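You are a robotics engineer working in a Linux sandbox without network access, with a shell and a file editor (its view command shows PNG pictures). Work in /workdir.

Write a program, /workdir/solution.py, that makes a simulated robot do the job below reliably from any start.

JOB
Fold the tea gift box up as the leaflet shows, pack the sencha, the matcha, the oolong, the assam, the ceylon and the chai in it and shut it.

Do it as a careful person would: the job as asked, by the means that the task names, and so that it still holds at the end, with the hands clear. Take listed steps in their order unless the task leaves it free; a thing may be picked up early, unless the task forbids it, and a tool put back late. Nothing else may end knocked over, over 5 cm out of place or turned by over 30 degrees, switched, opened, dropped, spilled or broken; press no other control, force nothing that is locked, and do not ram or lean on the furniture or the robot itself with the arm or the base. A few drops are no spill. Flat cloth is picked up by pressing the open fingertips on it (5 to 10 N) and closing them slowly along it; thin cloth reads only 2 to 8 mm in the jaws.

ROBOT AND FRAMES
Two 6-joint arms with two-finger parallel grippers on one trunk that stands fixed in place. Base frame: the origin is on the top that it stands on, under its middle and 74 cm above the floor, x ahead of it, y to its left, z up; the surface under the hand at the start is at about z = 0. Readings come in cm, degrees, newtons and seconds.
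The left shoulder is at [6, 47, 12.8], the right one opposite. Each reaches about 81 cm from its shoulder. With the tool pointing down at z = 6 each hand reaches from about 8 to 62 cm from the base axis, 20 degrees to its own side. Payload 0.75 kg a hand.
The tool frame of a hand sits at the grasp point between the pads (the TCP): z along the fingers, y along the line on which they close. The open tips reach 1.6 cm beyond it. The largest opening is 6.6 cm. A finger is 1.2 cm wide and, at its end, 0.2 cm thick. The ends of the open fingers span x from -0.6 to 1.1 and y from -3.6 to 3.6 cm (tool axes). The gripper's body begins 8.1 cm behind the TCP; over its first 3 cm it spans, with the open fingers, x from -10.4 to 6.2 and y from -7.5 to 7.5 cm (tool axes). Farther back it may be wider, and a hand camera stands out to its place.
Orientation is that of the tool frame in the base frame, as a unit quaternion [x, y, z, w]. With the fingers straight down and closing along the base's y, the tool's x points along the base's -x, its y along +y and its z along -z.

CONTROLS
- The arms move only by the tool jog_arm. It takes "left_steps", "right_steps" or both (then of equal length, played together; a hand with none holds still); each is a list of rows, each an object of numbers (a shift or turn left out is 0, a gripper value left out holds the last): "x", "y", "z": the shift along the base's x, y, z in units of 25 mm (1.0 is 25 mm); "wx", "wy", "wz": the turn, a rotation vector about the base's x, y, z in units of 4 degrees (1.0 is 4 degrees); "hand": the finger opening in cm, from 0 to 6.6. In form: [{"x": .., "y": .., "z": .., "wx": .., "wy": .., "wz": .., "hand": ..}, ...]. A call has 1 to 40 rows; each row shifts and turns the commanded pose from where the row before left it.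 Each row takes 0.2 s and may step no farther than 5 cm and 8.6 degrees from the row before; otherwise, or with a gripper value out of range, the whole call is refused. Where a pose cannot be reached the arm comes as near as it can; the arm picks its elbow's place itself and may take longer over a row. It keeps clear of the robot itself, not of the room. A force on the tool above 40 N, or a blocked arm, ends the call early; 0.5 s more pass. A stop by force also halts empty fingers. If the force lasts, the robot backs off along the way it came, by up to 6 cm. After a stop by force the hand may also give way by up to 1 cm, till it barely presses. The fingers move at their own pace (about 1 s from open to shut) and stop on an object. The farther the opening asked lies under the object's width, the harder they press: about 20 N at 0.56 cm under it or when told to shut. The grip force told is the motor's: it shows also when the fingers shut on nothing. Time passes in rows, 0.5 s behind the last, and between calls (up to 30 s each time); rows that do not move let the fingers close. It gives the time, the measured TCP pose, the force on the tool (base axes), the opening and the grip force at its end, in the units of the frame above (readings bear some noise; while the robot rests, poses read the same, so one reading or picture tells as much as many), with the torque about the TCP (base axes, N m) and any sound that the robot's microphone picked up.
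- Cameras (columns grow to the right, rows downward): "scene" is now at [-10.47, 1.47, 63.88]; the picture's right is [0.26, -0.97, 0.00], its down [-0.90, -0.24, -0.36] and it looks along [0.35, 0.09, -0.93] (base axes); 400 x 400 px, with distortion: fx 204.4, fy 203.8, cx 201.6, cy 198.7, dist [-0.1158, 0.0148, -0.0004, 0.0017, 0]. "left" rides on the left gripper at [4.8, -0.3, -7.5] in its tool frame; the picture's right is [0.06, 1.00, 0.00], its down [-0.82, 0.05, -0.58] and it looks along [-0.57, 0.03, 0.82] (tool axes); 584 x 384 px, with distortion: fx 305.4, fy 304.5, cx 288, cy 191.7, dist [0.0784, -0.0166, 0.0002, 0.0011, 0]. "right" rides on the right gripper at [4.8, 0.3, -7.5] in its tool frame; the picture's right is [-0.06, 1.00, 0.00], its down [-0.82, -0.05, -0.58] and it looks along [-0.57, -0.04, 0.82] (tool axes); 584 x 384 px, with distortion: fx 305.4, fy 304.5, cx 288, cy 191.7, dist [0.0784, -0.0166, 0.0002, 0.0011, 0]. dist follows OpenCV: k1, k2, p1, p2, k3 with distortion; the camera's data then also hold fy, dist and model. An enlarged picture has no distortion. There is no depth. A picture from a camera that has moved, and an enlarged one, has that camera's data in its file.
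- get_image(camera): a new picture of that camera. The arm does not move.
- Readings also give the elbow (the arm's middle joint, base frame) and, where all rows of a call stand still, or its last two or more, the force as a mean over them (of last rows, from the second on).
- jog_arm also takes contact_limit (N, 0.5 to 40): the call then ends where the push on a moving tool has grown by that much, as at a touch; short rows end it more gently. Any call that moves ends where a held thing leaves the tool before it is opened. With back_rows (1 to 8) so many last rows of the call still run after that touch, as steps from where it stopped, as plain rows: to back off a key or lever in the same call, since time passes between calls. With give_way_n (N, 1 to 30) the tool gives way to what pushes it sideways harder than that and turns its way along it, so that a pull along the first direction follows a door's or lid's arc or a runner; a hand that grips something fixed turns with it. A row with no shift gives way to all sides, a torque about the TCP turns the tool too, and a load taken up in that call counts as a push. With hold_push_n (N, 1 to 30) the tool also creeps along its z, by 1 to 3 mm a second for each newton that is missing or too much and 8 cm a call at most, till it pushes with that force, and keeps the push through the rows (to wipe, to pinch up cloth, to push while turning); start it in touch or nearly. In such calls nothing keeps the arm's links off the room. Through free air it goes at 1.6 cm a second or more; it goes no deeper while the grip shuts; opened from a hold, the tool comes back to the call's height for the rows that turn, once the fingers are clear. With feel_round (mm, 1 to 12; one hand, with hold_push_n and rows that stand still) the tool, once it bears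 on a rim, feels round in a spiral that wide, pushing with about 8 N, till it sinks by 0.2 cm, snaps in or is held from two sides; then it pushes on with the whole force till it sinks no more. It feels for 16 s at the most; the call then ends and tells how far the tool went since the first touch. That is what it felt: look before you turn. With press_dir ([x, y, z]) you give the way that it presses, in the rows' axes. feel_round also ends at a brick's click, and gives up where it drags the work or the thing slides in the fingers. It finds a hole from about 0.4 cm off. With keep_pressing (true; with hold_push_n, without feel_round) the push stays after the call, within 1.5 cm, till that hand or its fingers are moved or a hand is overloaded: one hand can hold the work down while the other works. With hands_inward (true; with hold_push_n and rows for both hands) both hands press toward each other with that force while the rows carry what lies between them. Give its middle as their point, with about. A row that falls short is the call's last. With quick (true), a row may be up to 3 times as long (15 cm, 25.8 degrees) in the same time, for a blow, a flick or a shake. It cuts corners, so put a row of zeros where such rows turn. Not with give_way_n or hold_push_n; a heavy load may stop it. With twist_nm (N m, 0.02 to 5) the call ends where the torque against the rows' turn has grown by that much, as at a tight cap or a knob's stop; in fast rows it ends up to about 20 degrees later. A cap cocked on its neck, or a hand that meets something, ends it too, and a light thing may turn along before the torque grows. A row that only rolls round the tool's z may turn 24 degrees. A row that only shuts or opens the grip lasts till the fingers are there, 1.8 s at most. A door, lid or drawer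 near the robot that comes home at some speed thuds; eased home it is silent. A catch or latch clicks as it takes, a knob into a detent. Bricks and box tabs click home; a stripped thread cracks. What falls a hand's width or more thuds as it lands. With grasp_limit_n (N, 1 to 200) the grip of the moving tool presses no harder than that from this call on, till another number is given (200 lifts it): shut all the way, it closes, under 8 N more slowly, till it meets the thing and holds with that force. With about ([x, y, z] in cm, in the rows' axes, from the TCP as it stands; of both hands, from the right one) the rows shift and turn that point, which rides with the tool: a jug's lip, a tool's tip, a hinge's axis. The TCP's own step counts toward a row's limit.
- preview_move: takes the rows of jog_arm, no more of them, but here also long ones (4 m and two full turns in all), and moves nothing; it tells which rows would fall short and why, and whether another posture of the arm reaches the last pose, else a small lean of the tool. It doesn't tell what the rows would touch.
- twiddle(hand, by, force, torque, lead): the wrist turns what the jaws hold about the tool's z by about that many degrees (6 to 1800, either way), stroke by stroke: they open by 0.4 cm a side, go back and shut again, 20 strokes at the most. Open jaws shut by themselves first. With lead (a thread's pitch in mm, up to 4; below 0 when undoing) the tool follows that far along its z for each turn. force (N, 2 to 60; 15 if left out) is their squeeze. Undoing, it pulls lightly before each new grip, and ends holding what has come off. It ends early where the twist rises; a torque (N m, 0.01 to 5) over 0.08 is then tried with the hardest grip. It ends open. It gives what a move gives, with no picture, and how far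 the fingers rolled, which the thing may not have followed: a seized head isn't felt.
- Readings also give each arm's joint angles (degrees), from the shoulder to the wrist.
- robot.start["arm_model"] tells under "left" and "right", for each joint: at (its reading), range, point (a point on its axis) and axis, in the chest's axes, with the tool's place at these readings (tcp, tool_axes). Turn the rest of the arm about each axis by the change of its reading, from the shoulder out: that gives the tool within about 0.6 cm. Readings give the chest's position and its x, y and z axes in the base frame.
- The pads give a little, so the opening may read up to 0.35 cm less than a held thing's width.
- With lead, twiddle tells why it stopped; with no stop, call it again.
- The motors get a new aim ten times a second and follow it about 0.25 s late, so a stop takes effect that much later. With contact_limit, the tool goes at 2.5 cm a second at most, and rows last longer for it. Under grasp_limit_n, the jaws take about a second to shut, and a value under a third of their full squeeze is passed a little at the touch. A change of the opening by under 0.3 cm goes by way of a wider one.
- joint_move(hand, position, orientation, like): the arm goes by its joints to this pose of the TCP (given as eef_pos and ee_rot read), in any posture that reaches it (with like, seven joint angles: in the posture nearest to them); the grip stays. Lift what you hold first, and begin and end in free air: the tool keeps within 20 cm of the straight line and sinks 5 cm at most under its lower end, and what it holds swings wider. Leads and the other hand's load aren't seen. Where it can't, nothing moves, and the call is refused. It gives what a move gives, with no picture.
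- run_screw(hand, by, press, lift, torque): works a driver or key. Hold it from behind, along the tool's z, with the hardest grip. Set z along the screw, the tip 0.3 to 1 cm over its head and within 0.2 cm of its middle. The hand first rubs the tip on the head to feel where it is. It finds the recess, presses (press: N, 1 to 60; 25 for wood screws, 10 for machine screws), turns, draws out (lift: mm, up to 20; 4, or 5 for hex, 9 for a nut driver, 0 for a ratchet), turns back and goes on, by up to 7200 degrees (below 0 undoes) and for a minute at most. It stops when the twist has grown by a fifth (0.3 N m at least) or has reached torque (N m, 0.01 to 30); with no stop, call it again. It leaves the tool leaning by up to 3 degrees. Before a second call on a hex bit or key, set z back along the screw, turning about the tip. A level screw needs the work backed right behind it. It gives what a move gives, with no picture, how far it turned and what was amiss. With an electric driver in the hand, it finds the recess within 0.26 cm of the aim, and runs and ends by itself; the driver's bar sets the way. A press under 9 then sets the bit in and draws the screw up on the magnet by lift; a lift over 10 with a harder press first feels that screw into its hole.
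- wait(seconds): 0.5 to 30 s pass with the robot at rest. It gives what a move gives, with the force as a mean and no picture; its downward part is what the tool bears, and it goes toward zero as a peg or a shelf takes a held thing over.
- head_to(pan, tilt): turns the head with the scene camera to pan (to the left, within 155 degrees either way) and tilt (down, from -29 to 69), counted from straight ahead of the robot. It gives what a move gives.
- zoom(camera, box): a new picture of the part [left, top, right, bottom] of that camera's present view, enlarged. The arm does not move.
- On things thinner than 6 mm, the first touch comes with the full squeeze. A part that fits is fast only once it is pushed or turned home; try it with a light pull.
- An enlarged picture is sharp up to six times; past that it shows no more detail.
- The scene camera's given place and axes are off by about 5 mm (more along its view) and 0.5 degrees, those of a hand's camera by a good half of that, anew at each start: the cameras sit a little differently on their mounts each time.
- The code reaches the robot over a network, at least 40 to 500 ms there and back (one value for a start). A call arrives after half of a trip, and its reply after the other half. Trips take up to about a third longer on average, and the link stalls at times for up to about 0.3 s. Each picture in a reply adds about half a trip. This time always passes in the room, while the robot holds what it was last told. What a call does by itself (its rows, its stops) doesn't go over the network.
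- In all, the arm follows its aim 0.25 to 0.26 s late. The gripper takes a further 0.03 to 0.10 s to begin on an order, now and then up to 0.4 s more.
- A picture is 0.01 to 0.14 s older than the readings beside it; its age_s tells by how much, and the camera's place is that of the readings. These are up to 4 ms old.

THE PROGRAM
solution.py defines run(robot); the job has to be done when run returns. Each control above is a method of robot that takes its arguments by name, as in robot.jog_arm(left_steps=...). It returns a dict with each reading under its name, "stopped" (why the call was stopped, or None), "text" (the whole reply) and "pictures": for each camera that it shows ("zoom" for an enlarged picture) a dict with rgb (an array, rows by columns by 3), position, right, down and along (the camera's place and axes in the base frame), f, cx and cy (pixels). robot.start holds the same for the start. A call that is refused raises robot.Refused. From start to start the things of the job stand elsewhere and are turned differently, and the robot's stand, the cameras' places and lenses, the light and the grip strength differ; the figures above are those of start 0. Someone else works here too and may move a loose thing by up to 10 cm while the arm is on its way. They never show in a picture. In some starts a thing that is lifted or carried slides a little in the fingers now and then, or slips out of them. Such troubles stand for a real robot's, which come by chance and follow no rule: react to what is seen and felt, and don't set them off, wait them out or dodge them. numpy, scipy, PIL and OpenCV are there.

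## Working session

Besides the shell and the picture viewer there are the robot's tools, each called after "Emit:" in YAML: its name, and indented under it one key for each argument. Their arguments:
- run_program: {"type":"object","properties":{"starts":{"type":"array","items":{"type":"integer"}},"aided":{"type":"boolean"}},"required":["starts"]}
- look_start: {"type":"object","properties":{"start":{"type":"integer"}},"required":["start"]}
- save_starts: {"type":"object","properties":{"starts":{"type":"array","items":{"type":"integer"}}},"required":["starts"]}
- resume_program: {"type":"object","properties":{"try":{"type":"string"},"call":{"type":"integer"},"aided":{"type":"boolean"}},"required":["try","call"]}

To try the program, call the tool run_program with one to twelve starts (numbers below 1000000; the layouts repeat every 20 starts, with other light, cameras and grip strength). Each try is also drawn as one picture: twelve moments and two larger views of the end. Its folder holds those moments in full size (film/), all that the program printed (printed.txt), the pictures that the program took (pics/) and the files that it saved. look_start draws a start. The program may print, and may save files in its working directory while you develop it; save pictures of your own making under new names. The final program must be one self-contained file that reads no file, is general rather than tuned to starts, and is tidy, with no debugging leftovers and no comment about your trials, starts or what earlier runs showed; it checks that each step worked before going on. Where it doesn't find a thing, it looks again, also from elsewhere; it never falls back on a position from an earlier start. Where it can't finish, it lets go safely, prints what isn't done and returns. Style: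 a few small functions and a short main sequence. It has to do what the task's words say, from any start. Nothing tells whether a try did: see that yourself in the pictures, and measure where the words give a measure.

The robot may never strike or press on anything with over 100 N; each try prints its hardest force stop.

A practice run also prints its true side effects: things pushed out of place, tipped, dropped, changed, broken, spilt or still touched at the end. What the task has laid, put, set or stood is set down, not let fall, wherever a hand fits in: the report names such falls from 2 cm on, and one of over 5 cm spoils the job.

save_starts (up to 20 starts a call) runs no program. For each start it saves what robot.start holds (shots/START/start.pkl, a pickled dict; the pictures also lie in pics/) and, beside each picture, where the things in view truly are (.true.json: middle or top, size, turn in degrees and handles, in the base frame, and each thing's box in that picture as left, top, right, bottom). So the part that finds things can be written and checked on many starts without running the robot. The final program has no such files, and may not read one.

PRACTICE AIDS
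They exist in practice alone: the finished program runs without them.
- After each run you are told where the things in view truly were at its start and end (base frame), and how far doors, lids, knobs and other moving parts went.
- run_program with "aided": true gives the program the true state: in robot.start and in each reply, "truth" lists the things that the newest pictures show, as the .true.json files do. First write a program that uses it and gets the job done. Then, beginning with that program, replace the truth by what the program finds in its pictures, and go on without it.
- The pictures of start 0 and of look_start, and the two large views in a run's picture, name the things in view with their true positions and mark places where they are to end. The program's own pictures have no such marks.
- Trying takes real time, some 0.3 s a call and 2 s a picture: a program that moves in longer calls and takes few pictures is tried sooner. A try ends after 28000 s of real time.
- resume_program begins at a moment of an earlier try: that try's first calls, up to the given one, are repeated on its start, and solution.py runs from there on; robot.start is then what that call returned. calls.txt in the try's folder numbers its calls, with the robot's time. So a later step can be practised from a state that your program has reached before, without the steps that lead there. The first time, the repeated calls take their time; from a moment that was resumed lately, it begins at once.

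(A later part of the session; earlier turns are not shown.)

Emit:
resume_program:
  try: "runs/011_start1"
  call: 11
  aided: true

```text
start 1: the program ran to its end; ended at 37 s after 5 calls; force stops 1, the hardest at 40 N; side effects: none; picture: runs/024_start1/film.png
truly, at the start (base frame, cm): tea gift box middle [16.7, 9.0, 0.2], turned -87.0 degrees; sencha middle [6.4, 29.3, 1.0], turned -135.0 degrees; tea gift box inside top [16.9, 9.0, 0.3], turned -87.0 degrees; matcha middle [4.8, -11.7, 1.0], turned -106.0 degrees; oolong middle [15.0, 28.7, 1.0], turned -110.0 degrees; assam middle [11.3, -13.6, 1.0], turned -99.0 degrees; ceylon middle [24.8, 28.7, 1.0], turned -88.0 degrees; chai middle [21.3, -14.9, 1.0], turned -101.0 degrees; orange t-shirt middle [41.0, 52.3, 2.2], its own corners (two of the hem, then the upper outer ends) [[38.7, 57.3, 0.3], [41.6, 51.9, 0.2], [34.8, 49.1, 0.1], [52.5, 56.7, 0.2]], the middle of its top edge [44.5, 47.8, 0.2], 22% lying open; tea gift box left lid wing middle [33.8, 19.3, 0.2], turned to 0.0 degrees (shut 90.0, open 0.0); tea gift box left back ear middle [25.0, 19.9, 0.2], turned to 0.0 degrees (shut 90.0, open 0.0); tea gift box left side middle [16.1, 19.4, 0.2], turned to -0.0 degrees (shut 90.0, open 0.0); tea gift box lid middle [34.0, 9.9, 0.2], turned to 0.0 degrees (shut 90.0, open 0.0); box leaflet middle [52.8, 10.9, 13.4], turned -87.0 degrees; tea gift box lid flap middle [41.9, 10.4, 0.2], turned to -0.1 degrees (shut 90.0, open 0.0); tea gift box back wall middle [25.6, 9.5, 0.2], turned to 0.0 degrees (shut 90.0, open 0.0)
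truly, at the end (base frame, cm): tea gift box middle [16.7, 9.0, 0.2], turned -87.0 degrees; sencha middle [6.4, 29.3, 1.0], turned -135.0 degrees; tea gift box inside top [16.9, 9.1, 0.3], turned -87.0 degrees; matcha middle [4.8, -11.7, 1.0], turned -106.0 degrees; oolong middle [15.0, 28.7, 1.0], turned -110.0 degrees; assam middle [11.3, -13.6, 1.0], turned -99.0 degrees; ceylon middle [24.8, 28.7, 1.0], turned -88.0 degrees; chai middle [21.3, -14.9, 1.0], turned -101.0 degrees; tea gift box left side middle [16.2, 19.4, 0.2], turned to 1.3 degrees (shut 90.0, open 0.0); tea gift box right side middle [17.3, -1.4, 0.2], turned to 0.1 degrees (shut 90.0, open 0.0); tea gift box left back ear middle [25.0, 19.9, 0.2], turned to 0.1 degrees (shut 90.0, open 0.0); tea gift box front wall middle [7.8, 8.6, 0.2], turned to 0.2 degrees (shut 90.0, open 0.0); tea gift box left front ear middle [7.0, 18.9, 0.2], turned to -0.0 degrees (shut 90.0, open 0.0); tea gift box back wall middle [25.6, 9.5, 0.2], turned to 0.1 degrees (shut 90.0, open 0.0); tea gift box right front ear middle [8.1, -1.8, 0.2], turned to 0.0 degrees (shut 90.0, open 0.0); tea gift box wall top middle [5.2, 8.4, 0.2], turned to 0.0 degrees (shut 90.0, open 0.0)
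truly, parts that move: tea gift box left lid wing turns from 90 (shut) to 0 (open) degrees: 0 at the start, 0 to 0 on the way, 0 at the end; tea gift box left back ear turns from 90 (shut) to 0 (open) degrees: 0 at the start, 0 to 0.1 on the way, 0.1 at the end; tea gift box left side turns from 90 (shut) to 0 (open) degrees: -0 at the start, -0 to 1.3 on the way, 1.3 at the end; tea gift box lid turns from 90 (shut) to 0 (open) degrees: 0 at the start, 0 to 0 on the way, 0 at the end; tea gift box lid flap turns from 90 (shut) to 0 (open) degrees: -0.1 at the start, -0.1 to -0.1 on the way, -0.1 at the end; tea gift box back wall turns from 90 (shut) to 0 (open) degrees: 0 at the start, 0 to 0.1 on the way, 0.1 at the end; tea gift box right side turns from 90 (shut) to 0 (open) degrees: 0.1 at the start, 0.1 to 0.1 on the way, 0.1 at the end; tea gift box front wall turns from 90 (shut) to 0 (open) degrees: 0.2 at the start, 0.2 to 0.2 on the way, 0.2 at the end
```

```bash
cd /workdir && cat runs/024*/log.txt
```

```text
tilt 8 0 -0.1
#12 25.2  l 0.00,9.07,0.23 e 0.00,0.63,-0.13 F -3,14,11 w6.6 | x=16.7 y=9.0 yaw=3
[-0.02 12.34 -0.16]
tilt 11 0 -0.1
#13 28.3  l 0.08,9.11,0.37 e 0.08,0.65,-0.16 F -4,16,12 w6.6 | x=16.7 y=9.0 yaw=3 LS=1
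[ 0.05 12.37 -0.17]
tilt 14 0 -0.1
#14 31.3  l 0.06,9.26,0.58 e 0.06,0.76,-0.12 F -5,21,21 w6.6 | x=16.7 y=9.0 yaw=3 LS=1
[ 0.01 12.48 -0.17]
tilt 10 4 -0.1
#15 34.0  l -0.15,9.18,0.38 e 0.03,0.73,-0.09 F -3,17,15 w6.6 | x=16.7 y=9.0 yaw=3 LS=1
[ 0.   12.44 -0.13]
tilt 11 0 -0.3
  STOP stopped in row 10 (left hand): the force on the tool passed its limit at 40 N (the readings are from after the stop); the commanded pose is now the me
#16 37.3  l 0.00,9.43,0.39 e 0.00,0.00,0.00 F 1,-1,5 w6.6 | x=16.7 y=9.0 yaw=3 LS=1
[-0.08 12.69 -0.15]
```

```bash
cd /workdir && ls && cat mk.sh && cat base.py && cat arm.py
```

```text
an1.py
an1j.py
an2.py
an3.py
an4.py
an5.py
an6.py
an7.py
an8.py
arm.py
base.py
cal.pkl
dbg.py
e1.py
e2.py
e3.py
e4.py
e5.py
e6.py
e7.py
e8.py
fake.py
finger.pkl
kin.py
lib.py
log.txt
mk.sh
mont.py
pics
runs
shots
solution.py
start0
tools.py
vis.py
#!/bin/bash
# mk.sh [-r RUN CALL] exp.py... : build solution.py from the library and an experiment (optionally with a resumed state)
cd /workdir
if [ "$1" = "-r" ]; then R=$2; C=$3; shift 3; fi
cat base.py vis.py arm.py dbg.py "$@" > solution.py
if [ -n "$R" ]; then python3 - <<PY >> solution.py
import pickle,base64,glob
d=pickle.load(open(glob.glob('/workdir/runs/$R*/snaps.pkl')[0],'rb'))
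print('STATE=',repr(($C,base64.b64encode(d[$C]).decode())))
PY
fi
import cv2
import numpy as np
from scipy.linalg import block_diag
from scipy.ndimage import gaussian_filter1d, map_coordinates, maximum_filter1d
from scipy.optimize import least_squares
from scipy.spatial.transform import Rotation

SIDE = {"left": 1, "right": -1}
UP = np.array([0.0, 0.0, 1.0])

# ---------------------------------------------------------------- geometry


def unit(v):
    return np.asarray(v, float) / np.linalg.norm(v)


def turn(axis, degrees):
    return cv2.Rodrigues(unit(axis) * np.radians(degrees))[0]


def pose(position, axes=np.eye(3)):
    frame = np.eye(4)
    frame[:3, :3], frame[:3, 3] = axes, position
    return frame


def turn_about(point, axis, degrees):
    axes = turn(axis, degrees)
    return pose(point - axes @ point, axes)


def carry(frame, points):
    return np.asarray(points, float) @ frame[:3, :3].T + frame[:3, 3]


def nudge(six, pivot):
    """A shift (cm) and a turn (rotation vector, degrees) about the pivot."""
    axes = cv2.Rodrigues(np.radians(six[3:]))[0]
    return pose(six[:3] + pivot - axes @ pivot, axes)


def between(start, end):
    """The shift and turn that take one pose to another."""
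    return np.r_[end[:3, 3] - start[:3, 3], Rotation.from_matrix(end[:3, :3] @ start[:3, :3].T).as_rotvec(degrees=True)]


# ---------------------------------------------------------------- the arms

JOINTS = [0, 1, 3, 4, 5, 6]  # the third of the seven readings is no joint
LAG = np.array([0.2, 0.55, 0.55, 0.4, 0.45, 0.25])  # degrees that friction keeps each joint behind its aim
STIFFNESS = np.array([1.2, 4.5, 4.5, 2.0, 3.0, 1.0])  # N m per degree
PLAY = np.diag([0.08, 0.08, 0.08, 0.4, 0.4, 0.3]) ** 2  # how far the hand strays from its calibration
TIP = np.array([0.39, 0.0, 1.56])  # the middle of the shut fingers' end, in the tool frame
OPEN = 6.6


class Failure(Exception):
    """A step of the job can't be done."""


def finger_edges(width):
    """Points on the fingers' outlines as the hand camera sees them, the edges' directions and the finger's side."""
    lines = [((0.88, 0, 1.55), (-0.1, 0, 1.57)), ((-0.1, 0, 1.57), (-1.6, 0.41, -2.5)),
             ((1.49, 1.51, -1.5), (0.88, 0.2, 1.55))]
    rows = [(((1 - t) * a + t * b + (0, width / 2, 0)) * (1, s, 1), (b - a) * (1, s, 1), s)
            for s in (1, -1) for a, b in np.array(lines) for t in np.linspace(0.15, 0.85, 10)]
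    return map(np.array, zip(*rows))


def camera_mount(view, tool, width):
    """The hand camera's place in the tool frame, found from where the fingers show."""
    mount = np.linalg.inv(tool) @ view.place
    points, along, side = finger_edges(width)
    shift = np.zeros(3)
    for reach in (25, 10, 4):
        at, on, *moved = (view.pixels(points + d, pose(shift) @ mount) for d in (0, 0.01 * along, *(-0.01 * np.eye(3))))
        normal = (on - at) @ [[0, 1], [-1, 0]] * side[:, None]
        normal /= np.linalg.norm(normal, axis=1, keepdims=True)
        steps = np.arange(-reach, reach + 1)
        light = sample(view.light, at[:, None] + steps[None, :, None] * normal[:, None])
        rise = np.maximum(np.diff(light), 0) * (light[:, :-1] < 0.5)
        peak = rise * (np.abs(np.arange(2 * reach) - rise.argmax(1)[:, None]) <= 2)
        off = peak @ (steps[:-1] + 0.5) / (peak.sum(1) + 1e-9)
        slopes = np.stack([((m - at) * normal).sum(1) / 0.01 for m in moved], 1)
        good = peak.sum(1) > 0.1
        shift += least_squares(lambda d: np.r_[(slopes @ d - off)[good], (shift + d) / 0.3], np.zeros(3), loss="cauchy").x
    return pose(shift) @ mount


class Arm:
    """One arm: where its hand truly is, and which aims take it along a way."""

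    def __init__(self, hand, start):
        self.hand, self.side = hand, SIDE[hand]
        model = start["arm_model"][hand]
        self.zero, self.range, self.axes, self.points = (
            np.array(model[k], float)[JOINTS] for k in ("at", "range", "axis", "point"))
        self.points += start["chest position"]
        self.home = pose(np.add(model["tcp"], start["chest position"]),
                         Rotation.from_matrix(np.transpose(model["tool_axes"])).as_matrix())
        self.bias = np.zeros(9)  # of the six joints and of the arm's foot
        self.bias_spread = np.diag([1.2, 1.2, 1.2, 2.5, 2, 2.5, 0.6, 0.6, 0.3]) ** 2
        self.stray = np.zeros(6)
        self.sag = np.array([0, -0.5, -0.45, 0, -0.15, 0])  # degrees that its weight takes each joint off its aim
        self.read(start)
        self.restart()
        self.mount = camera_mount(View(start["pictures"][hand]), self.reading, self.width)

    def chain(self, joints):
        """The tool's pose at these joint angles, and how each joint shifts and turns it (per degree)."""
        frame, axes, points = np.eye(4), [], []
        for axis, point, angle in zip(self.axes, self.points, joints - self.zero):
            axes.append(frame[:3, :3] @ axis)
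            points.append(carry(frame, point))
            frame = frame @ turn_about(point, axis, angle)
        tool = frame @ self.home
        return tool, np.hstack([np.radians(np.cross(axes, tool[:3, 3] - points)), axes]).T

    def solve(self, target, joints):
        """The joint angles near the given ones that put the tool at the target."""
        weight = np.array([1, 1, 1, 0.3, 0.3, 0.3])
        for _ in range(40):
            tool, slopes = self.chain(joints)
            miss, slopes = between(tool, target) * weight, slopes * weight[:, None]
            if np.abs(miss).max() < 0.004:
                break
            step = np.linalg.solve(slopes.T @ slopes + 2e-4 * np.eye(6), slopes.T @ miss)
            joints = np.clip(joints + step / max(1, np.abs(step).max() / 15), *self.range.T)
        return joints

    def true_pose(self, joints):
        tool = pose(self.bias[6:]) @ self.chain(joints + self.bias[:6])[0]
        return nudge(self.stray, tool[:3, 3]) @ tool

    def joints_for(self, target, joints):
        target = pose(-self.bias[6:]) @ nudge(-self.stray, target[:3, 3]) @ target
        return self.solve(target, joints + self.bias[:6]) - self.bias[:6]

    def read(self, reply):
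        self.reading = pose(reply[self.hand + "_eef_pos"], Rotation.from_quat(reply[self.hand + "_ee_rot"]).as_matrix())
        self.joints = self.solve(self.reading, np.array(reply[self.hand + "_joint angles"])[JOINTS])
        self.tool = self.true_pose(self.joints)
        self.width = reply[self.hand + "_width"]
        self.force = np.array(reply[self.hand + "_wrist_force"])

    def row(self, target, push):
        """The row that takes the tool to this true pose, pushing with that force, in spite of friction."""
        wish = self.joints_for(target, self.wish)
        lean = np.degrees(self.chain(wish)[1][:3].T @ push) / 100 / STIFFNESS
        self.drag = np.clip(self.drag + (wish + lean - self.wish - self.lean) / 0.12, -1, 1)
        self.wish, self.lean, self.goal, self.push = wish, lean, target, push
        step = between(self.aim, self.chain(wish + lean + LAG * self.drag + self.sag)[0])
        step /= max(1, np.linalg.norm(step[:3]) / 4.9, np.linalg.norm(step[3:]) / 8.5)
        self.aim = nudge(step, self.aim[:3, 3]) @ self.aim
        return dict(zip(("x", "y", "z", "wx", "wy", "wz"), (step / [2.5, 2.5, 2.5, 4, 4, 4]).tolist()))

    def restart(self):
        """Goes on from where the arm stands."""
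        self.aim, self.goal, self.wish = self.reading, self.tool, self.joints
        self.push, self.lean, self.drag = np.zeros(3), np.zeros(6), np.zeros(6)

    def learn_sag(self):
        """After a move through free air: aims off by what the joints fell short."""
        self.sag = np.clip(self.sag + 0.5 * np.clip(self.wish - self.joints, -0.6, 0.6), -1.5, 1.5)

    def tip(self, offset=0.0):
        return carry(self.tool, TIP + (0, offset, 0))


def hand_pose(tip, pointing, closing, offset=0.0):
    """The tool's pose with the fingers' end (or a point `offset` beside it) at `tip`."""
    z = unit(pointing)
    y = unit(closing - z * np.dot(closing, z))
    axes = np.column_stack([np.cross(y, z), y, z])
    return pose(tip - axes @ (TIP + (0, offset, 0)), axes)


class Station:
    """The robot with its two arms, and what is known of the box."""

    def __init__(self, robot):
        self.robot = robot
        self.arms = {hand: Arm(hand, robot.start) for hand in SIDE}
        self.box = {name: 0.0 for name in NAMES[1:]}

    def take(self, reply):
        for arm in self.arms.values():
            arm.read(reply)
        return reply

    def frame(self, panel="floor"):
        return panel_frames(self.box)[panel]

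    def move(self, ways, step=4.0, width=None, free=False, **options):
        """Moves hands in step through lists of true poses, or of (pose, push); `step` is cm a row."""
        ways = {hand: [(self.arms[hand].goal, self.arms[hand].push)]
                + [p if isinstance(p, tuple) else (p, np.zeros(3)) for p in way] for hand, way in ways.items()}
        dense = {hand: [] for hand in ways}
        for k in range(1, max(map(len, ways.values()))):
            legs = {hand: way[min(k - 1, len(way) - 1)] + way[min(k, len(way) - 1)] for hand, way in ways.items()}
            spans = {hand: between(leg[0], leg[2]) for hand, leg in legs.items()}
            count = int(np.ceil(max(max(np.linalg.norm(spans[h][:3]) / step, np.linalg.norm(spans[h][3:]) / 7,
                                        np.linalg.norm(leg[3] - leg[1]) / 7, 0.5) for h, leg in legs.items())))
            for hand, (start, push, _, end_push) in legs.items():
                dense[hand] += [(nudge(spans[hand] * t, start[:3, 3]) @ start, push + t * (end_push - push))
                                for t in np.arange(1, count + 1) / count]
        for first in range(0, len(next(iter(dense.values()))), 40):
            grip = {hand: {"hand": width[hand]} if hand in (width or {}) else {} for hand in ways}
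            rows = {hand + "_steps": [self.arms[hand].row(*p) | grip[hand] for p in way[first:first + 40]]
                    for hand, way in dense.items()}
            reply = self.take(self.robot.jog_arm(**rows, **options))
            if reply["stopped"]:
                for hand in ways:
                    self.arms[hand].restart()
                return reply
        if free:
            for hand in ways:
                self.arms[hand].learn_sag()
        return reply

    def settle(self, hands, within=0.1):
        """Corrects hands that stand in free air till they are at their goals."""
        for _ in range(3):
            off = [h for h in hands if np.linalg.norm(self.arms[h].tool[:3, 3] - self.arms[h].goal[:3, 3]) > within]
            if not off:
                return
            self.move({hand: [self.arms[hand].goal] for hand in off}, free=True)

    def hand_view(self, hand):
        arm = self.arms[hand]
        view = View(self.robot.get_image(camera=hand)["pictures"][hand])
        view.place = arm.tool @ arm.mount
        return view

    def calibrate(self, hand):
        """Learns from the blank in the hand's picture how the arm truly stands."""
        arm = self.arms[hand]
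        arm.stray = np.zeros(6)
        view = self.hand_view(hand)
        slopes = np.hstack([arm.chain(arm.joints)[1], np.eye(6)[:, :3]])
        spread = slopes @ arm.bias_spread @ slopes.T + PLAY
        _, shift, quality, left = fit_box(view, self.box, {}, spread, arm.tool[:3, 3])
        seen = shift @ arm.tool
        gain = arm.bias_spread @ slopes.T @ np.linalg.inv(spread)
        arm.bias += gain @ between(arm.tool, seen)
        arm.bias_spread -= gain @ (spread - left) @ gain.T
        arm.stray = between(arm.true_pose(arm.joints), seen)
        arm.tool = arm.goal = seen
        return quality
```

```bash
cd /workdir && cat vis.py && cat dbg.py && cat e8.py && cat e6.py
```

```text
# ---------------------------------------------------------------- the box

CARD = 0.3


def mirrored(half):
    """The whole outline of a panel from its left half."""
    return half + [(x, -y) for x, y in half[::-1]]


def box_panels():
    """name: (parent, point on the crease, its axis, outline in the flat blank).

    Box axes: x toward the lid, y to the left. The outline's closing edge is the crease."""
    fore, aft = (0, 1, 0), (0, -1, 0)
    panels = {
        "floor": (None, (0, 0), fore, mirrored([(-6.65, 8.15), (6.65, 8.15)])),
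        "front": ("floor", (-6.65, 0), fore, mirrored([(-6.65, 8.15), (-11.15, 8.15)])),
        "rim": ("front", (-11.15, 0), fore, mirrored([(-11.15, 7.75), (-11.8, 7.75)])),
        "inner": ("rim", (-11.8, 0), fore, mirrored(
            [(-11.8, 7.75), (-15.95, 7.45), (-15.95, 6.15), (-16.25, 5.95), (-16.25, 2.8), (-15.95, 2.6)])),
        "back": ("floor", (6.65, 0), aft, mirrored([(6.65, 8.07), (11.15, 8.07)])),
        "lid": ("back", (11.15, 0), aft, mirrored([(11.15, 7.7), (23.4, 7.7)])),
        "flap": ("lid", (23.4, 0), aft, mirrored([(23.4, 7.1), (27.0, 6.0)])),
    }
    pairs = {
        "side": ("floor", (0, 8.15), None, [(-6.3, 8.15), (-6.3, 12.5), (6.3, 12.5), (6.3, 8.15)]),
        "front ear": ("side", (-6.3, 0), fore,
                      [(-6.3, 8.35), (-12.05, 8.35), (-12.05, 11.3), (-10.1, 12.35), (-6.3, 12.35)]),
        "back ear": ("side", (6.3, 0), aft, [(6.3, 8.35), (11.45, 8.35), (11.45, 11.35), (9.6, 12.35), (6.3, 12.35)]),
        "wing": ("lid", (0, 7.7), None, [(11.65, 7.7), (11.9, 8.45), (12.4, 9.2), (13.3, 10.0), (14.45, 10.7),
                                         (15.75, 11.3), (21.25, 11.3), (22.6, 7.7)]),
    }
    for hand, s in SIDE.items():
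        for name, (parent, (x, y), axis, outline) in pairs.items():
            parent = f"{hand} side" if parent == "side" else parent
            panels[f"{hand} {name}"] = (parent, (x, s * y), axis or (s, 0, 0), [(u, s * v) for u, v in outline])
    return panels


PANELS = box_panels()
NAMES = list(PANELS)
SLOTS = [[(-6.13, s * 2.6), (-6.13, s * 6.2), (-5.68, s * 6.2), (-5.68, s * 2.6)] for s in (1, -1)]


def panel_frames(state):
    """Where each panel is: 4x4 maps from the flat blank to the table."""
    frames = {}
    for name, (parent, point, axis, _) in PANELS.items():
        if parent is None:
            frames[name] = pose([state["x"], state["y"], 0], turn(UP, state["yaw"]))
        else:
            frames[name] = frames[parent] @ turn_about([*point, CARD / 2], axis, state[name])
    return frames


def inside(outline, xy):
    """Which of the points lie in the polygon."""
    a = np.array(outline, float)
    b = np.roll(a, -1, 0)
    x, y = xy[:, :1], xy[:, 1:2]
    cross = a[:, 0] + (y - a[:, 1]) * (b[:, 0] - a[:, 0]) / (b[:, 1] - a[:, 1] + 1e-12)
    return (((a[:, 1] > y) != (b[:, 1] > y)) & (x < cross)).sum(1) % 2 == 1


def cut_edges(gap=0.35):
    """Points along the cut edges of the blank: their panel, place and outward direction."""
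    found = []
    rings = [(name, PANELS[name][3]) for name in NAMES] + [("floor", slot) for slot in SLOTS]
    for name, ring in rings:
        for a, b in zip(np.array(ring), np.roll(ring, -1, 0)):
            count = max(1, int(np.linalg.norm(b - a) / gap))
            found += [(NAMES.index(name), a + (b - a) * (k + 0.5) / count, s * unit([b[1] - a[1], a[0] - b[0]]))
                      for k in range(count) for s in (1, -1)]
    panel, point, out = map(np.array, zip(*found))

    def on_card(xy):
        return np.any([inside(PANELS[n][3], xy) for n in NAMES], 0) & ~np.any([inside(s, xy) for s in SLOTS], 0)

    keep = on_card(point - 0.05 * out) & ~on_card(point + 0.05 * out)
    return panel[keep], point[keep], out[keep]


EDGE_PANEL, EDGE_POINT, EDGE_OUT = cut_edges()

# ---------------------------------------------------------------- seeing


class View:
    """A picture with its camera; `place` maps the camera's axes to the table."""

    def __init__(self, picture, shift=np.eye(4)):
        self.rgb = picture["rgb"]
        axes = Rotation.from_matrix(np.column_stack([picture[k] for k in ("right", "down", "along")])).as_matrix()
        self.place = shift @ pose(picture["position"], axes)
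        self.lens = np.array([[picture["f"], 0, picture["cx"]], [0, picture.get("fy", picture["f"]), picture["cy"]],
                              [0, 0, 1]], float)
        self.dist = np.array(picture.get("dist", np.zeros(5)), float)
        grey = cv2.GaussianBlur(self.rgb.astype(np.float32) @ np.float32([0.2, 0.35, 0.45]), (0, 0), 0.7)
        self.light = grey / np.percentile(grey, 95)
        dark = cv2.morphologyEx((self.light < 0.2).astype(np.uint8), cv2.MORPH_OPEN, np.ones((9, 9), np.uint8))
        self.clear = cv2.erode(1 - dark, np.ones((7, 7), np.uint8), borderValue=0).astype(np.float32)

    def pixels(self, points, place=None):
        p = carry(np.linalg.inv(self.place if place is None else place), points)
        xy = np.clip(p[..., :2] / np.maximum(p[..., 2:], 0.1), -1.6, 1.6)
        x, y, r2 = xy[..., 0], xy[..., 1], (xy ** 2).sum(-1)
        k1, k2, p1, p2, k3 = self.dist
        scale = 1 + r2 * (k1 + r2 * (k2 + r2 * k3))
        bent = np.stack([x * scale + 2 * p1 * x * y + p2 * (r2 + 2 * x * x),
                         y * scale + p1 * (r2 + 2 * y * y) + 2 * p2 * x * y], -1)
        return bent * np.diag(self.lens)[:2] + self.lens[:2, 2]

    def on_plane(self, pixels, height):
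        xy = cv2.undistortPoints(np.array(pixels, float).reshape(-1, 1, 2), self.lens, self.dist)[:, 0]
        rays = np.column_stack([xy, np.ones(len(xy))]) @ self.place[:3, :3].T
        return self.place[:3, 3] + rays * (height - self.place[2, 3]) / rays[:, 2:]


def sample(image, pixels):
    return map_coordinates(image, [pixels[..., 1], pixels[..., 0]], order=1, cval=0.0)


def visible_edges(state, eye):
    """The cut edges that the box doesn't hide from the eye: their numbers, and which face shows."""
    frames = panel_frames(state)
    stack = np.array([frames[n] for n in NAMES])
    eyes = np.array([carry(np.linalg.inv(f), eye) for f in stack])
    level = np.where(eyes[EDGE_PANEL, 2] > CARD / 2, CARD, 0.0)
    flat = np.column_stack([EDGE_POINT, level])
    points = np.einsum("nij,nj->ni", stack[EDGE_PANEL, :3, :3], flat) + stack[EDGE_PANEL, :3, 3]
    seen = np.abs(eyes[EDGE_PANEL, 2] - level) > 0.08 * np.linalg.norm(points - eye, axis=1)
    seen &= (EDGE_PANEL != NAMES.index("flap")) | (EDGE_POINT[:, 0] < 25.5) | (points[:, 2] > 2)  # under the leaflet
    for k, name in enumerate(NAMES):
        local = carry(np.linalg.inv(stack[k]), points)
        for face in (0, CARD):
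            share = (face - local[:, 2]) / (eyes[k, 2] - local[:, 2] + 1e-9)
            hit = local + share[:, None] * (eyes[k] - local)
            seen &= ~((share > 0.004) & (share < 1) & (EDGE_PANEL != k) & inside(PANELS[name][3], hit))
    return np.flatnonzero(seen), level[seen]


def edge_pixels(view, state, place, which, level):
    """Where these edge points show in the view, and the outward direction there."""
    frames = panel_frames(state)
    stack = np.array([frames[n] for n in NAMES])[EDGE_PANEL[which]]
    along = EDGE_OUT[which] @ [[0, 1], [-1, 0]]
    flat = np.stack([np.column_stack([EDGE_POINT[which] + 0.1 * d, level]) for d in (0, along, EDGE_OUT[which])])
    at, on, out = view.pixels(np.einsum("nij,knj->kni", stack[:, :3, :3], flat) + stack[:, :3, 3], place)
    normal = (on - at) @ [[0, 1], [-1, 0]]
    normal /= np.linalg.norm(normal, axis=1, keepdims=True) + 1e-9
    return at, normal * np.sign(((out - at) * normal).sum(1, keepdims=True))


def edge_strength(view, at, normal, reach):
    """How sharply the picture turns darker outward, pixel by pixel along each normal."""
    steps = np.arange(-reach - 1, reach + 2)
    path = at[:, None] + steps[None, :, None] * normal[:, None]
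    light, clear = sample(view.light, path), sample(view.clear, path)
    drop = (light[:, :-2] - light[:, 2:]) / (light[:, :-2] + light[:, 2:] + 0.25)
    return drop * (clear[:, 1:-1] > 0.99), clear[:, reach + 1] > 0.99


def fit_box(view, state, loose, spread=None, pivot=None):
    """Lays the box's cut edges on the picture.

    `loose` tells how far each named value of the state may be off, `spread` (6x6) how far the camera may be
    shifted and turned (cm, degrees) about `pivot`. Gives the state, the camera's correction, the share of the
    edges that were found, and the values' covariance."""
    keys = list(loose)
    pivot = view.place[:3, 3] if pivot is None else pivot
    root = block_diag(np.linalg.cholesky(np.eye(6) * 1e-8 if spread is None else spread), *loose.values())

    def unpack(z):
        v = root @ z
        return {**state, **{k: state[k] + d for k, d in zip(keys, v[6:])}}, nudge(v[:6], pivot)

    def linearised(z):
        now, shift = unpack(z)
        edges = visible_edges(now, (shift @ view.place)[:3, 3])
        at, normal = edge_pixels(view, now, shift @ view.place, *edges)
        near = (np.abs(at - view.lens[:2, 2]) < np.array(view.light.shape[::-1]) / 2 + 60).all(1) | (len(view.dist) == 0)
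        slopes = []
        for step in np.eye(len(z)) * 0.01:
            now, shift = unpack(z + step)
            slopes.append(((edge_pixels(view, now, shift @ view.place, *edges)[0] - at) * normal).sum(1) / 0.01)
        return at[near], normal[near], np.array(slopes).T[near]

    def search(z, scale):
        at, normal, slopes = linearised(z)
        reach = int(np.clip(2.5 * scale * np.percentile(np.linalg.norm(slopes, axis=1), 80), 4, 60))
        drop = np.clip(edge_strength(view, at, normal, reach)[0], 0, 0.12)
        drop = gaussian_filter1d(maximum_filter1d(drop, 1 + 2 * (reach // 12), axis=1), 0.7 + reach / 20, axis=1)
        tries = np.random.default_rng(0).normal(size=(4000, len(z))) * scale
        offsets = np.clip(np.rint(tries @ slopes.T).astype(int), -reach, reach) + reach
        score = drop[np.arange(len(at)), offsets].sum(1) - 0.05 * ((z + tries) ** 2).sum(1)
        return z + tries[np.argsort(-score)[:4]]

    def polish(z):
        for reach in (12, 8, 5, 3, 3):
            at, normal, slopes = linearised(z)
            drop, clear = edge_strength(view, at, normal, reach)
            steps = np.arange(-reach, reach + 1)
            best = np.clip((np.minimum(drop, 0.1 + 0.2 * drop) * (1 - 0.4 * np.abs(steps) / reach)).argmax(1), 1, 2 * reach - 1)
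            a, b, c = (drop[np.arange(len(at)), best + k] for k in (-1, 0, 1))
            off = steps[best] + np.clip((a - c) / (2 * (a - 2 * b + c) - 1e-9), -1, 1)
            move = np.zeros(len(z))
            for _ in range(6):
                weight = (b > 0.025) / (1 + ((off - slopes @ move) / max(0.8, reach / 4)) ** 2) ** 2 / 4
                info = slopes.T @ (slopes * weight[:, None]) + np.eye(len(z))
                move = np.linalg.solve(info, slopes.T @ (weight * off) - z)
            z = z + move
        found = (b > 0.025) & (np.abs(off - slopes @ move) < 1.2)
        return found.sum() - 0.3 * (clear & ~found).sum() - z @ z / 2, z, found.sum(), clear.sum(), info

    zero = np.zeros(len(root))
    starts = [zero] + [search(z, 0.3)[0] for z in search(zero, 1.0)]
    _, z, found, shown, info = max(map(polish, starts), key=lambda result: result[0])
    return (*unpack(z), (found, shown), root @ np.linalg.inv(info) @ root.T)
def draw(view,state,shift=np.eye(4),col=(255,0,0),im=None,k=1):
    if im is None: im=cv2.resize((255*(view.rgb/255.)**.7).astype(np.uint8),None,fx=k,fy=k,interpolation=cv2.INTER_CUBIC)
    place=shift@view.place
    at,n=edge_pixels(view,state,place,*visible_edges(state,place[:3,3]))
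    for p in at: cv2.circle(im,tuple(np.rint((p+.5)*k-.5).astype(int)),1 if k>1 else 0,col,-1)
    return im
def true_state(truth,state=None):
    s=dict(state or {n:0. for n in NAMES[1:]})
    M={'front wall':'front','wall top':'rim','inner wall':'inner','back wall':'back','lid flap':'flap','left lid wing':'left wing','right lid wing':'right wing'}
    for t in truth or []:
        if t['name']=='tea gift box': s.update(x=t['centre'][0],y=t['centre'][1],yaw=t['yaw']+90)
        elif 'now' in t: n=t['name'][13:]; s[M.get(n,n)]=t['now']
    return s
import pickle
np.set_printoptions(precision=2,suppress=True,linewidth=200)
def fm(v,n=2): return ','.join(f'{x:.{n}f}' for x in v)
def log(*a):
    with open('log.txt','a') as f: print(*a,file=f)
SHORT={'left side':'LS','right side':'RS','left front ear':'LFE','right front ear':'RFE','left back ear':'LBE','right back ear':'RBE','left wing':'LW','right wing':'RW'}
def brief(s): return ' '.join(f'{SHORT.get(k,k)}={v:.1f}' if k in('x','y') else f'{SHORT.get(k,k)}={v:.0f}' for k,v in s.items() if abs(v)>.6 and k in s)
class Spy:
    """wraps robot: counts calls, keeps truth"""
    def __init__(s,robot): s.robot=robot; s.start=robot.start; s.n=0; s.Refused=robot.Refused; s.true=true_state(robot.start.get('truth')); s.last=robot.start; s.seen={}; s.data=[]
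    def __getattr__(s,name):
        def call(**kw):
            s.n+=1; r=getattr(s.robot,name)(**kw); s.last=r
            s.true=true_state(r.get('truth'),s.true); s.seen={k:v for k,v in true_state(r.get('truth'),{'_':0}).items() if k!='_'}
            extra=[l for l in r['text'].split('\n') if l and not l.startswith(('time_s','left','right','chest','head','stopped','stops so','taken')) and 'times; it has' not in l]
            if r.get('stopped'): log('  STOP',r['stopped'][:150])
            if extra: log('  ',str(extra)[:200])
            return r
        return call
def trace(st,label='',hands=('left','right')):
    F=np.linalg.inv(st.frame()) if 'x' in st.box else np.eye(4); out=[]
    for h in hands:
        a=st.arms[h]; out.append(f"{h[0]} {fm(carry(F,a.tip()))} e {fm(F[:3,:3]@(a.tip()-carry(a.goal,TIP)))} F {fm(F[:3,:3]@a.force,0)} w{a.width:.1f}")
    log(f"#{st.robot.n} {st.robot.last.get('time_s','')} {label}",' | '.join(out),'|',brief(st.robot.seen))
def traced(st):
    mv=st.move
    def move(ways,*a,**k):
        r=mv(ways,*a,**k); trace(st,'',list(ways))
        st.robot.data.append({h:dict(aim=st.arms[h].aim,q=st.arms[h].joints,wish=st.arms[h].wish,drag=st.arms[h].drag,sag=st.arms[h].sag,F=r[h+'_wrist_force'],T=r[h+'_torque'],free=k.get('free',False)) for h in ways})
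        return r
    st.move=move
def dump(st): pickle.dump(st.robot.data,open('data.pkl','wb'))
SNAPS={}
def snap(st):
    SNAPS[st.robot.n]=pickle.dumps(({k:v for k,v in st.__dict__.items() if k not in('robot','arms') and not callable(v)},{h:a.__dict__ for h,a in st.arms.items()},st.robot.true))
def begin(robot):
    robot=Spy(robot)
    if STATE is None:
        st=Station(robot)
    else:
        import base64
        d,arms,true=pickle.loads(base64.b64decode(STATE[1])); robot.n=STATE[0]; robot.true=true
        st=Station.__new__(Station); st.__dict__.update(d); st.robot=robot; st.arms={}
        for h,a in arms.items(): st.arms[h]=Arm.__new__(Arm); st.arms[h].__dict__.update({'push':np.zeros(3),'lean':np.zeros(6),**a})
    traced(st)
    for name in ('move','calibrate','hand_view'):
        def wrap(f):
            def g(*a,**k):
                r=f(*a,**k); snap(st); return r
            return g
        setattr(st,name,wrap(getattr(st,name)))
    return st
def run(robot):
    st=begin(robot)
    try: main(st)
    finally: dump(st); pickle.dump(SNAPS,open('snaps.pkl','wb'))
STATE=None
def main(st):
    robot=st.robot; L,R=st.arms['left'],st.arms['right']; L.sag=np.array([0.1,-.4,-.45,0,-.15,0])
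    F0=st.frame(); B=F0[:3,:3]; Y=np.array([0,1.,0])
    def P(p,tilt=20,roll=0):
        A=turn(UP,-roll)@turn([0,1,0],roll)@turn([1,0,0],-tilt); return F0@hand_pose(np.array(p),A@-UP,A@Y,3.3)
    for tilt,roll,z in ((8,0,-.1),(11,0,-.1),(14,0,-.1),(10,4,-.1),(11,0,-.3)):
        log('tilt',tilt,roll,z)
        st.move({'left':[P([0,13,1.],tilt,roll),P([0,12.85,.8],tilt,roll),P([0,12.75,z/2],tilt,roll),P([0,11.7,z],tilt,roll)]},step=.5)
        log(carry(np.linalg.inv(F0),L.tip(3.3)))
        if robot.seen.get('left side',0)>2: break
def main(st):
    robot=st.robot; st.box.update(robot.true); L,R=st.arms['left'],st.arms['right']
    def P(s,x,y,z,tilt,yaw=0,off=0.):
        A=turn([1,0,0],-s*tilt)@turn(UP,s*yaw)
        return st.frame()@hand_pose(np.array([x,s*y,z]),A@-UP,A@[0,1,0],s*off)
    if STATE is None:
        for h,a in st.arms.items():
            T=P(a.side,0,14,14,10)
            q=Rotation.from_matrix(T[:3,:3]).as_quat()
            st.take(robot.joint_move(hand=h,position=T[:3,3].tolist(),orientation=q.tolist()))
            a.aim=a.goal=T; a.drag[:]=0
        for p in ((-4,11,6,20,-70),(0,11,4,20,0)):
            st.move({'left':[P(1,*p)],'right':[P(-1,*p)]},free=True)
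            for h in SIDE: st.calibrate(h)
        st.move({'left':[P(1,0,12.75,1,20,0,3.3)],'right':[P(-1,0,3,1.5,30,-90)]},width={'right':0},free=True)
        st.settle(['left'])
        st.move({'left':[P(1,0,12.7,0,20,0,3.3)],'right':[P(-1,0,3,.3,30,-90)]},step=.4,push={'left':-1*UP,'right':-8*UP})
        st.move({'left':[P(1,0,12.5,0,20,0,3.3)]},push={'left':st.frame()[:3,:3]@[0,-12,-1]})
    B=st.frame()[:3,:3]
    def edge(th,r=4.35): t=np.radians(th); return P(1,0,8.15+r*np.cos(t),.07+r*np.sin(t),20,0,3.3)
    rows=[]
    for th in (10,25,40,55,70,80):
        t=np.radians(th); rows+=L.rows([edge(th)],B@[0,-np.cos(t),-np.sin(t)]*14,None)
    st.take(robot.jog_arm(left_steps=rows)); trace(st)
    st.hand_view('left')
    st.move({'left':[edge(60,7)]},step=1)
    robot.wait(seconds=2); trace(st)
    st.hand_view('left')
```

View /workdir/start0/pics/000_scene.png

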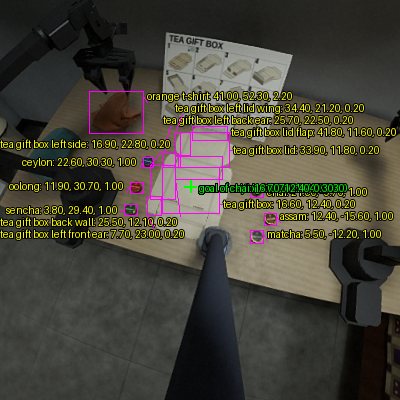

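```bash
cd /workdir && ls runs; ls runs/024_start1 runs/024_start1/*/ | head -60; cat runs/024_start1/log.txt; cat mont.py; cat e7.py; ls shots/1 shots/1/pics
```

```text
002_start0
003_start0
004_start1
005_start1
006_start1
006_start10
006_start18
006_start5
007_start1
008_start10
008_start26
009_start1
010_start1
011_start1
012_start1
013_start1
014_start1
015_start1
016_start1
017_start1
018_start1
019_start1
020_start1
021_start1
022_start1
023_start1
024_start1
runs/024_start1:
calls.txt
data.pkl
film
film.png
log.txt
printed.txt
snaps.pkl
solution.py

runs/024_start1/film/:
00_21s.png
01_21s.png
02_28s.png
03_28s.png
04_28s.png
05_28s.png
06_34s.png
07_34s.png
08_34s.png
09_34s.png
10_37s.png
11_37s.png
tilt 8 0 -0.1
#12 25.2  l 0.00,9.07,0.23 e 0.00,0.63,-0.13 F -3,14,11 w6.6 | x=16.7 y=9.0 yaw=3
[-0.02 12.34 -0.16]
tilt 11 0 -0.1
#13 28.3  l 0.08,9.11,0.37 e 0.08,0.65,-0.16 F -4,16,12 w6.6 | x=16.7 y=9.0 yaw=3 LS=1
[ 0.05 12.37 -0.17]
tilt 14 0 -0.1
#14 31.3  l 0.06,9.26,0.58 e 0.06,0.76,-0.12 F -5,21,21 w6.6 | x=16.7 y=9.0 yaw=3 LS=1
[ 0.01 12.48 -0.17]
tilt 10 4 -0.1
#15 34.0  l -0.15,9.18,0.38 e 0.03,0.73,-0.09 F -3,17,15 w6.6 | x=16.7 y=9.0 yaw=3 LS=1
[ 0.   12.44 -0.13]
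tilt 11 0 -0.3
  STOP stopped in row 10 (left hand): the force on the tool passed its limit at 40 N (the readings are from after the stop); the commanded pose is now the me
#16 37.3  l 0.00,9.43,0.39 e 0.00,0.00,0.00 F 1,-1,5 w6.6 | x=16.7 y=9.0 yaw=3 LS=1
[-0.08 12.69 -0.15]
import sys,cv2,glob,numpy as np
# usage: mont.py RUN cols height name... (numbers or globs)
run=sorted(glob.glob(f'/workdir/runs/{int(sys.argv[1]):03d}_*' if sys.argv[1].isdigit() else '/workdir/runs/'+sys.argv[1]+'*'))[0]
cols=int(sys.argv[2]); H=int(sys.argv[3]); fs=[]
for a in sys.argv[4:]:
    if a.isdigit(): fs+=sorted(glob.glob(f'{run}/pics/{int(a):03d}_*.png'))
    else: fs+=sorted(glob.glob(f'{run}/{a}'))
ims=[]
for f in fs:
    im=cv2.imread(f); im=cv2.resize(im,None,fx=H/im.shape[0],fy=H/im.shape[0],interpolation=cv2.INTER_CUBIC if H>im.shape[0] else cv2.INTER_AREA)
    im=(255*(im/255.)**0.7).astype(np.uint8)
    cv2.putText(im,f.split('/')[-1][:-4],(4,16),0,0.55,(0,255,255),1); ims.append(im)
rows=[np.hstack(ims[i:i+cols]) for i in range(0,len(ims),cols)]
W=max(r.shape[1] for r in rows)
cv2.imwrite('/tmp/m0.png',np.vstack([np.pad(r,((0,0),(0,W-r.shape[1]),(0,0))) for r in rows]))
print(len(ims),'pics')
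def main(st):
    robot=st.robot; L,R=st.arms['left'],st.arms['right']; L.sag=np.array([0.1,-.4,-.45,0,-.15,0]); R.sag=np.array([0.,-.7,-.45,0,-.15,0])
    F0=st.frame(); B=F0[:3,:3]; Y=np.array([0,1.,0])
    def P(p,tilt=20,n=Y):
        t=np.radians(tilt); return F0@hand_pose(np.array(p),-UP*np.cos(t)-n*np.sin(t),n,3.3)
    def H(x,y,z):
        A=turn([1,0,0],30)@turn(UP,90); return F0@hand_pose(np.array([x,y,z]),A@-UP,A@[0,1,0])
    st.move({'right':[H(0,-3,2),H(0,-9,2),H(0,-9,.4),(H(0,-9,.4),-18*UP)]},step=1.5)
    st.move({'left':[P([0,11.9,0])]},step=.3)
    p0=carry(np.linalg.inv(F0),L.tip(3.3)); log(p0)
    def way(th,F=14):
        T=turn_about([0,-8.15,.15],[1,0,0],th); return P(carry(T,p0)),B@T[:3,:3]@[0,-F,min(th/10,2)]
    st.move({'left':[way(0),way(4),way(12)]},step=.4)
    st.move({'left':[way(20),way(27),way(34)]},step=.8)
    st.move({'left':[pose(B@[0,2,1])@L.goal,P([0,13.5,9])]},step=1)
    st.move({'left':[P([0,13.5,2],35),P([0,13,.3],35),P([0,11.3,.3],35)]},step=1.5)
    st.move({'right':[H(0,-9,2),H(0,-3,3),H(0,-3,.4),(H(0,-3,.4),-18*UP)]},step=1.5)
    def at(th,r=3.2,tilt=35):
        t=np.radians(th); e=np.array([0,np.cos(t),np.sin(t)]); nn=np.array([0,-np.sin(t),np.cos(t)])
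        return P(np.array([0,8.15,.15])+r*e-.15*nn,tilt,Y)
    last=10
    for th in (60,90,120,140):
        st.move({'left':[at(a) for a in range(last,th+1,10)]},step=.6)
        last=max(10,th-60)
        st.move({'left':[at(a) for a in range(th,last-1,-10)]},step=.8)
    st.hand_view('left')
shots/1:
pics
start.pkl

shots/1/pics:
000_left.json
000_left.png
000_left.true.json
000_right.json
000_right.png
000_right.true.json
000_scene.json
000_scene.png
000_scene.true.json
```

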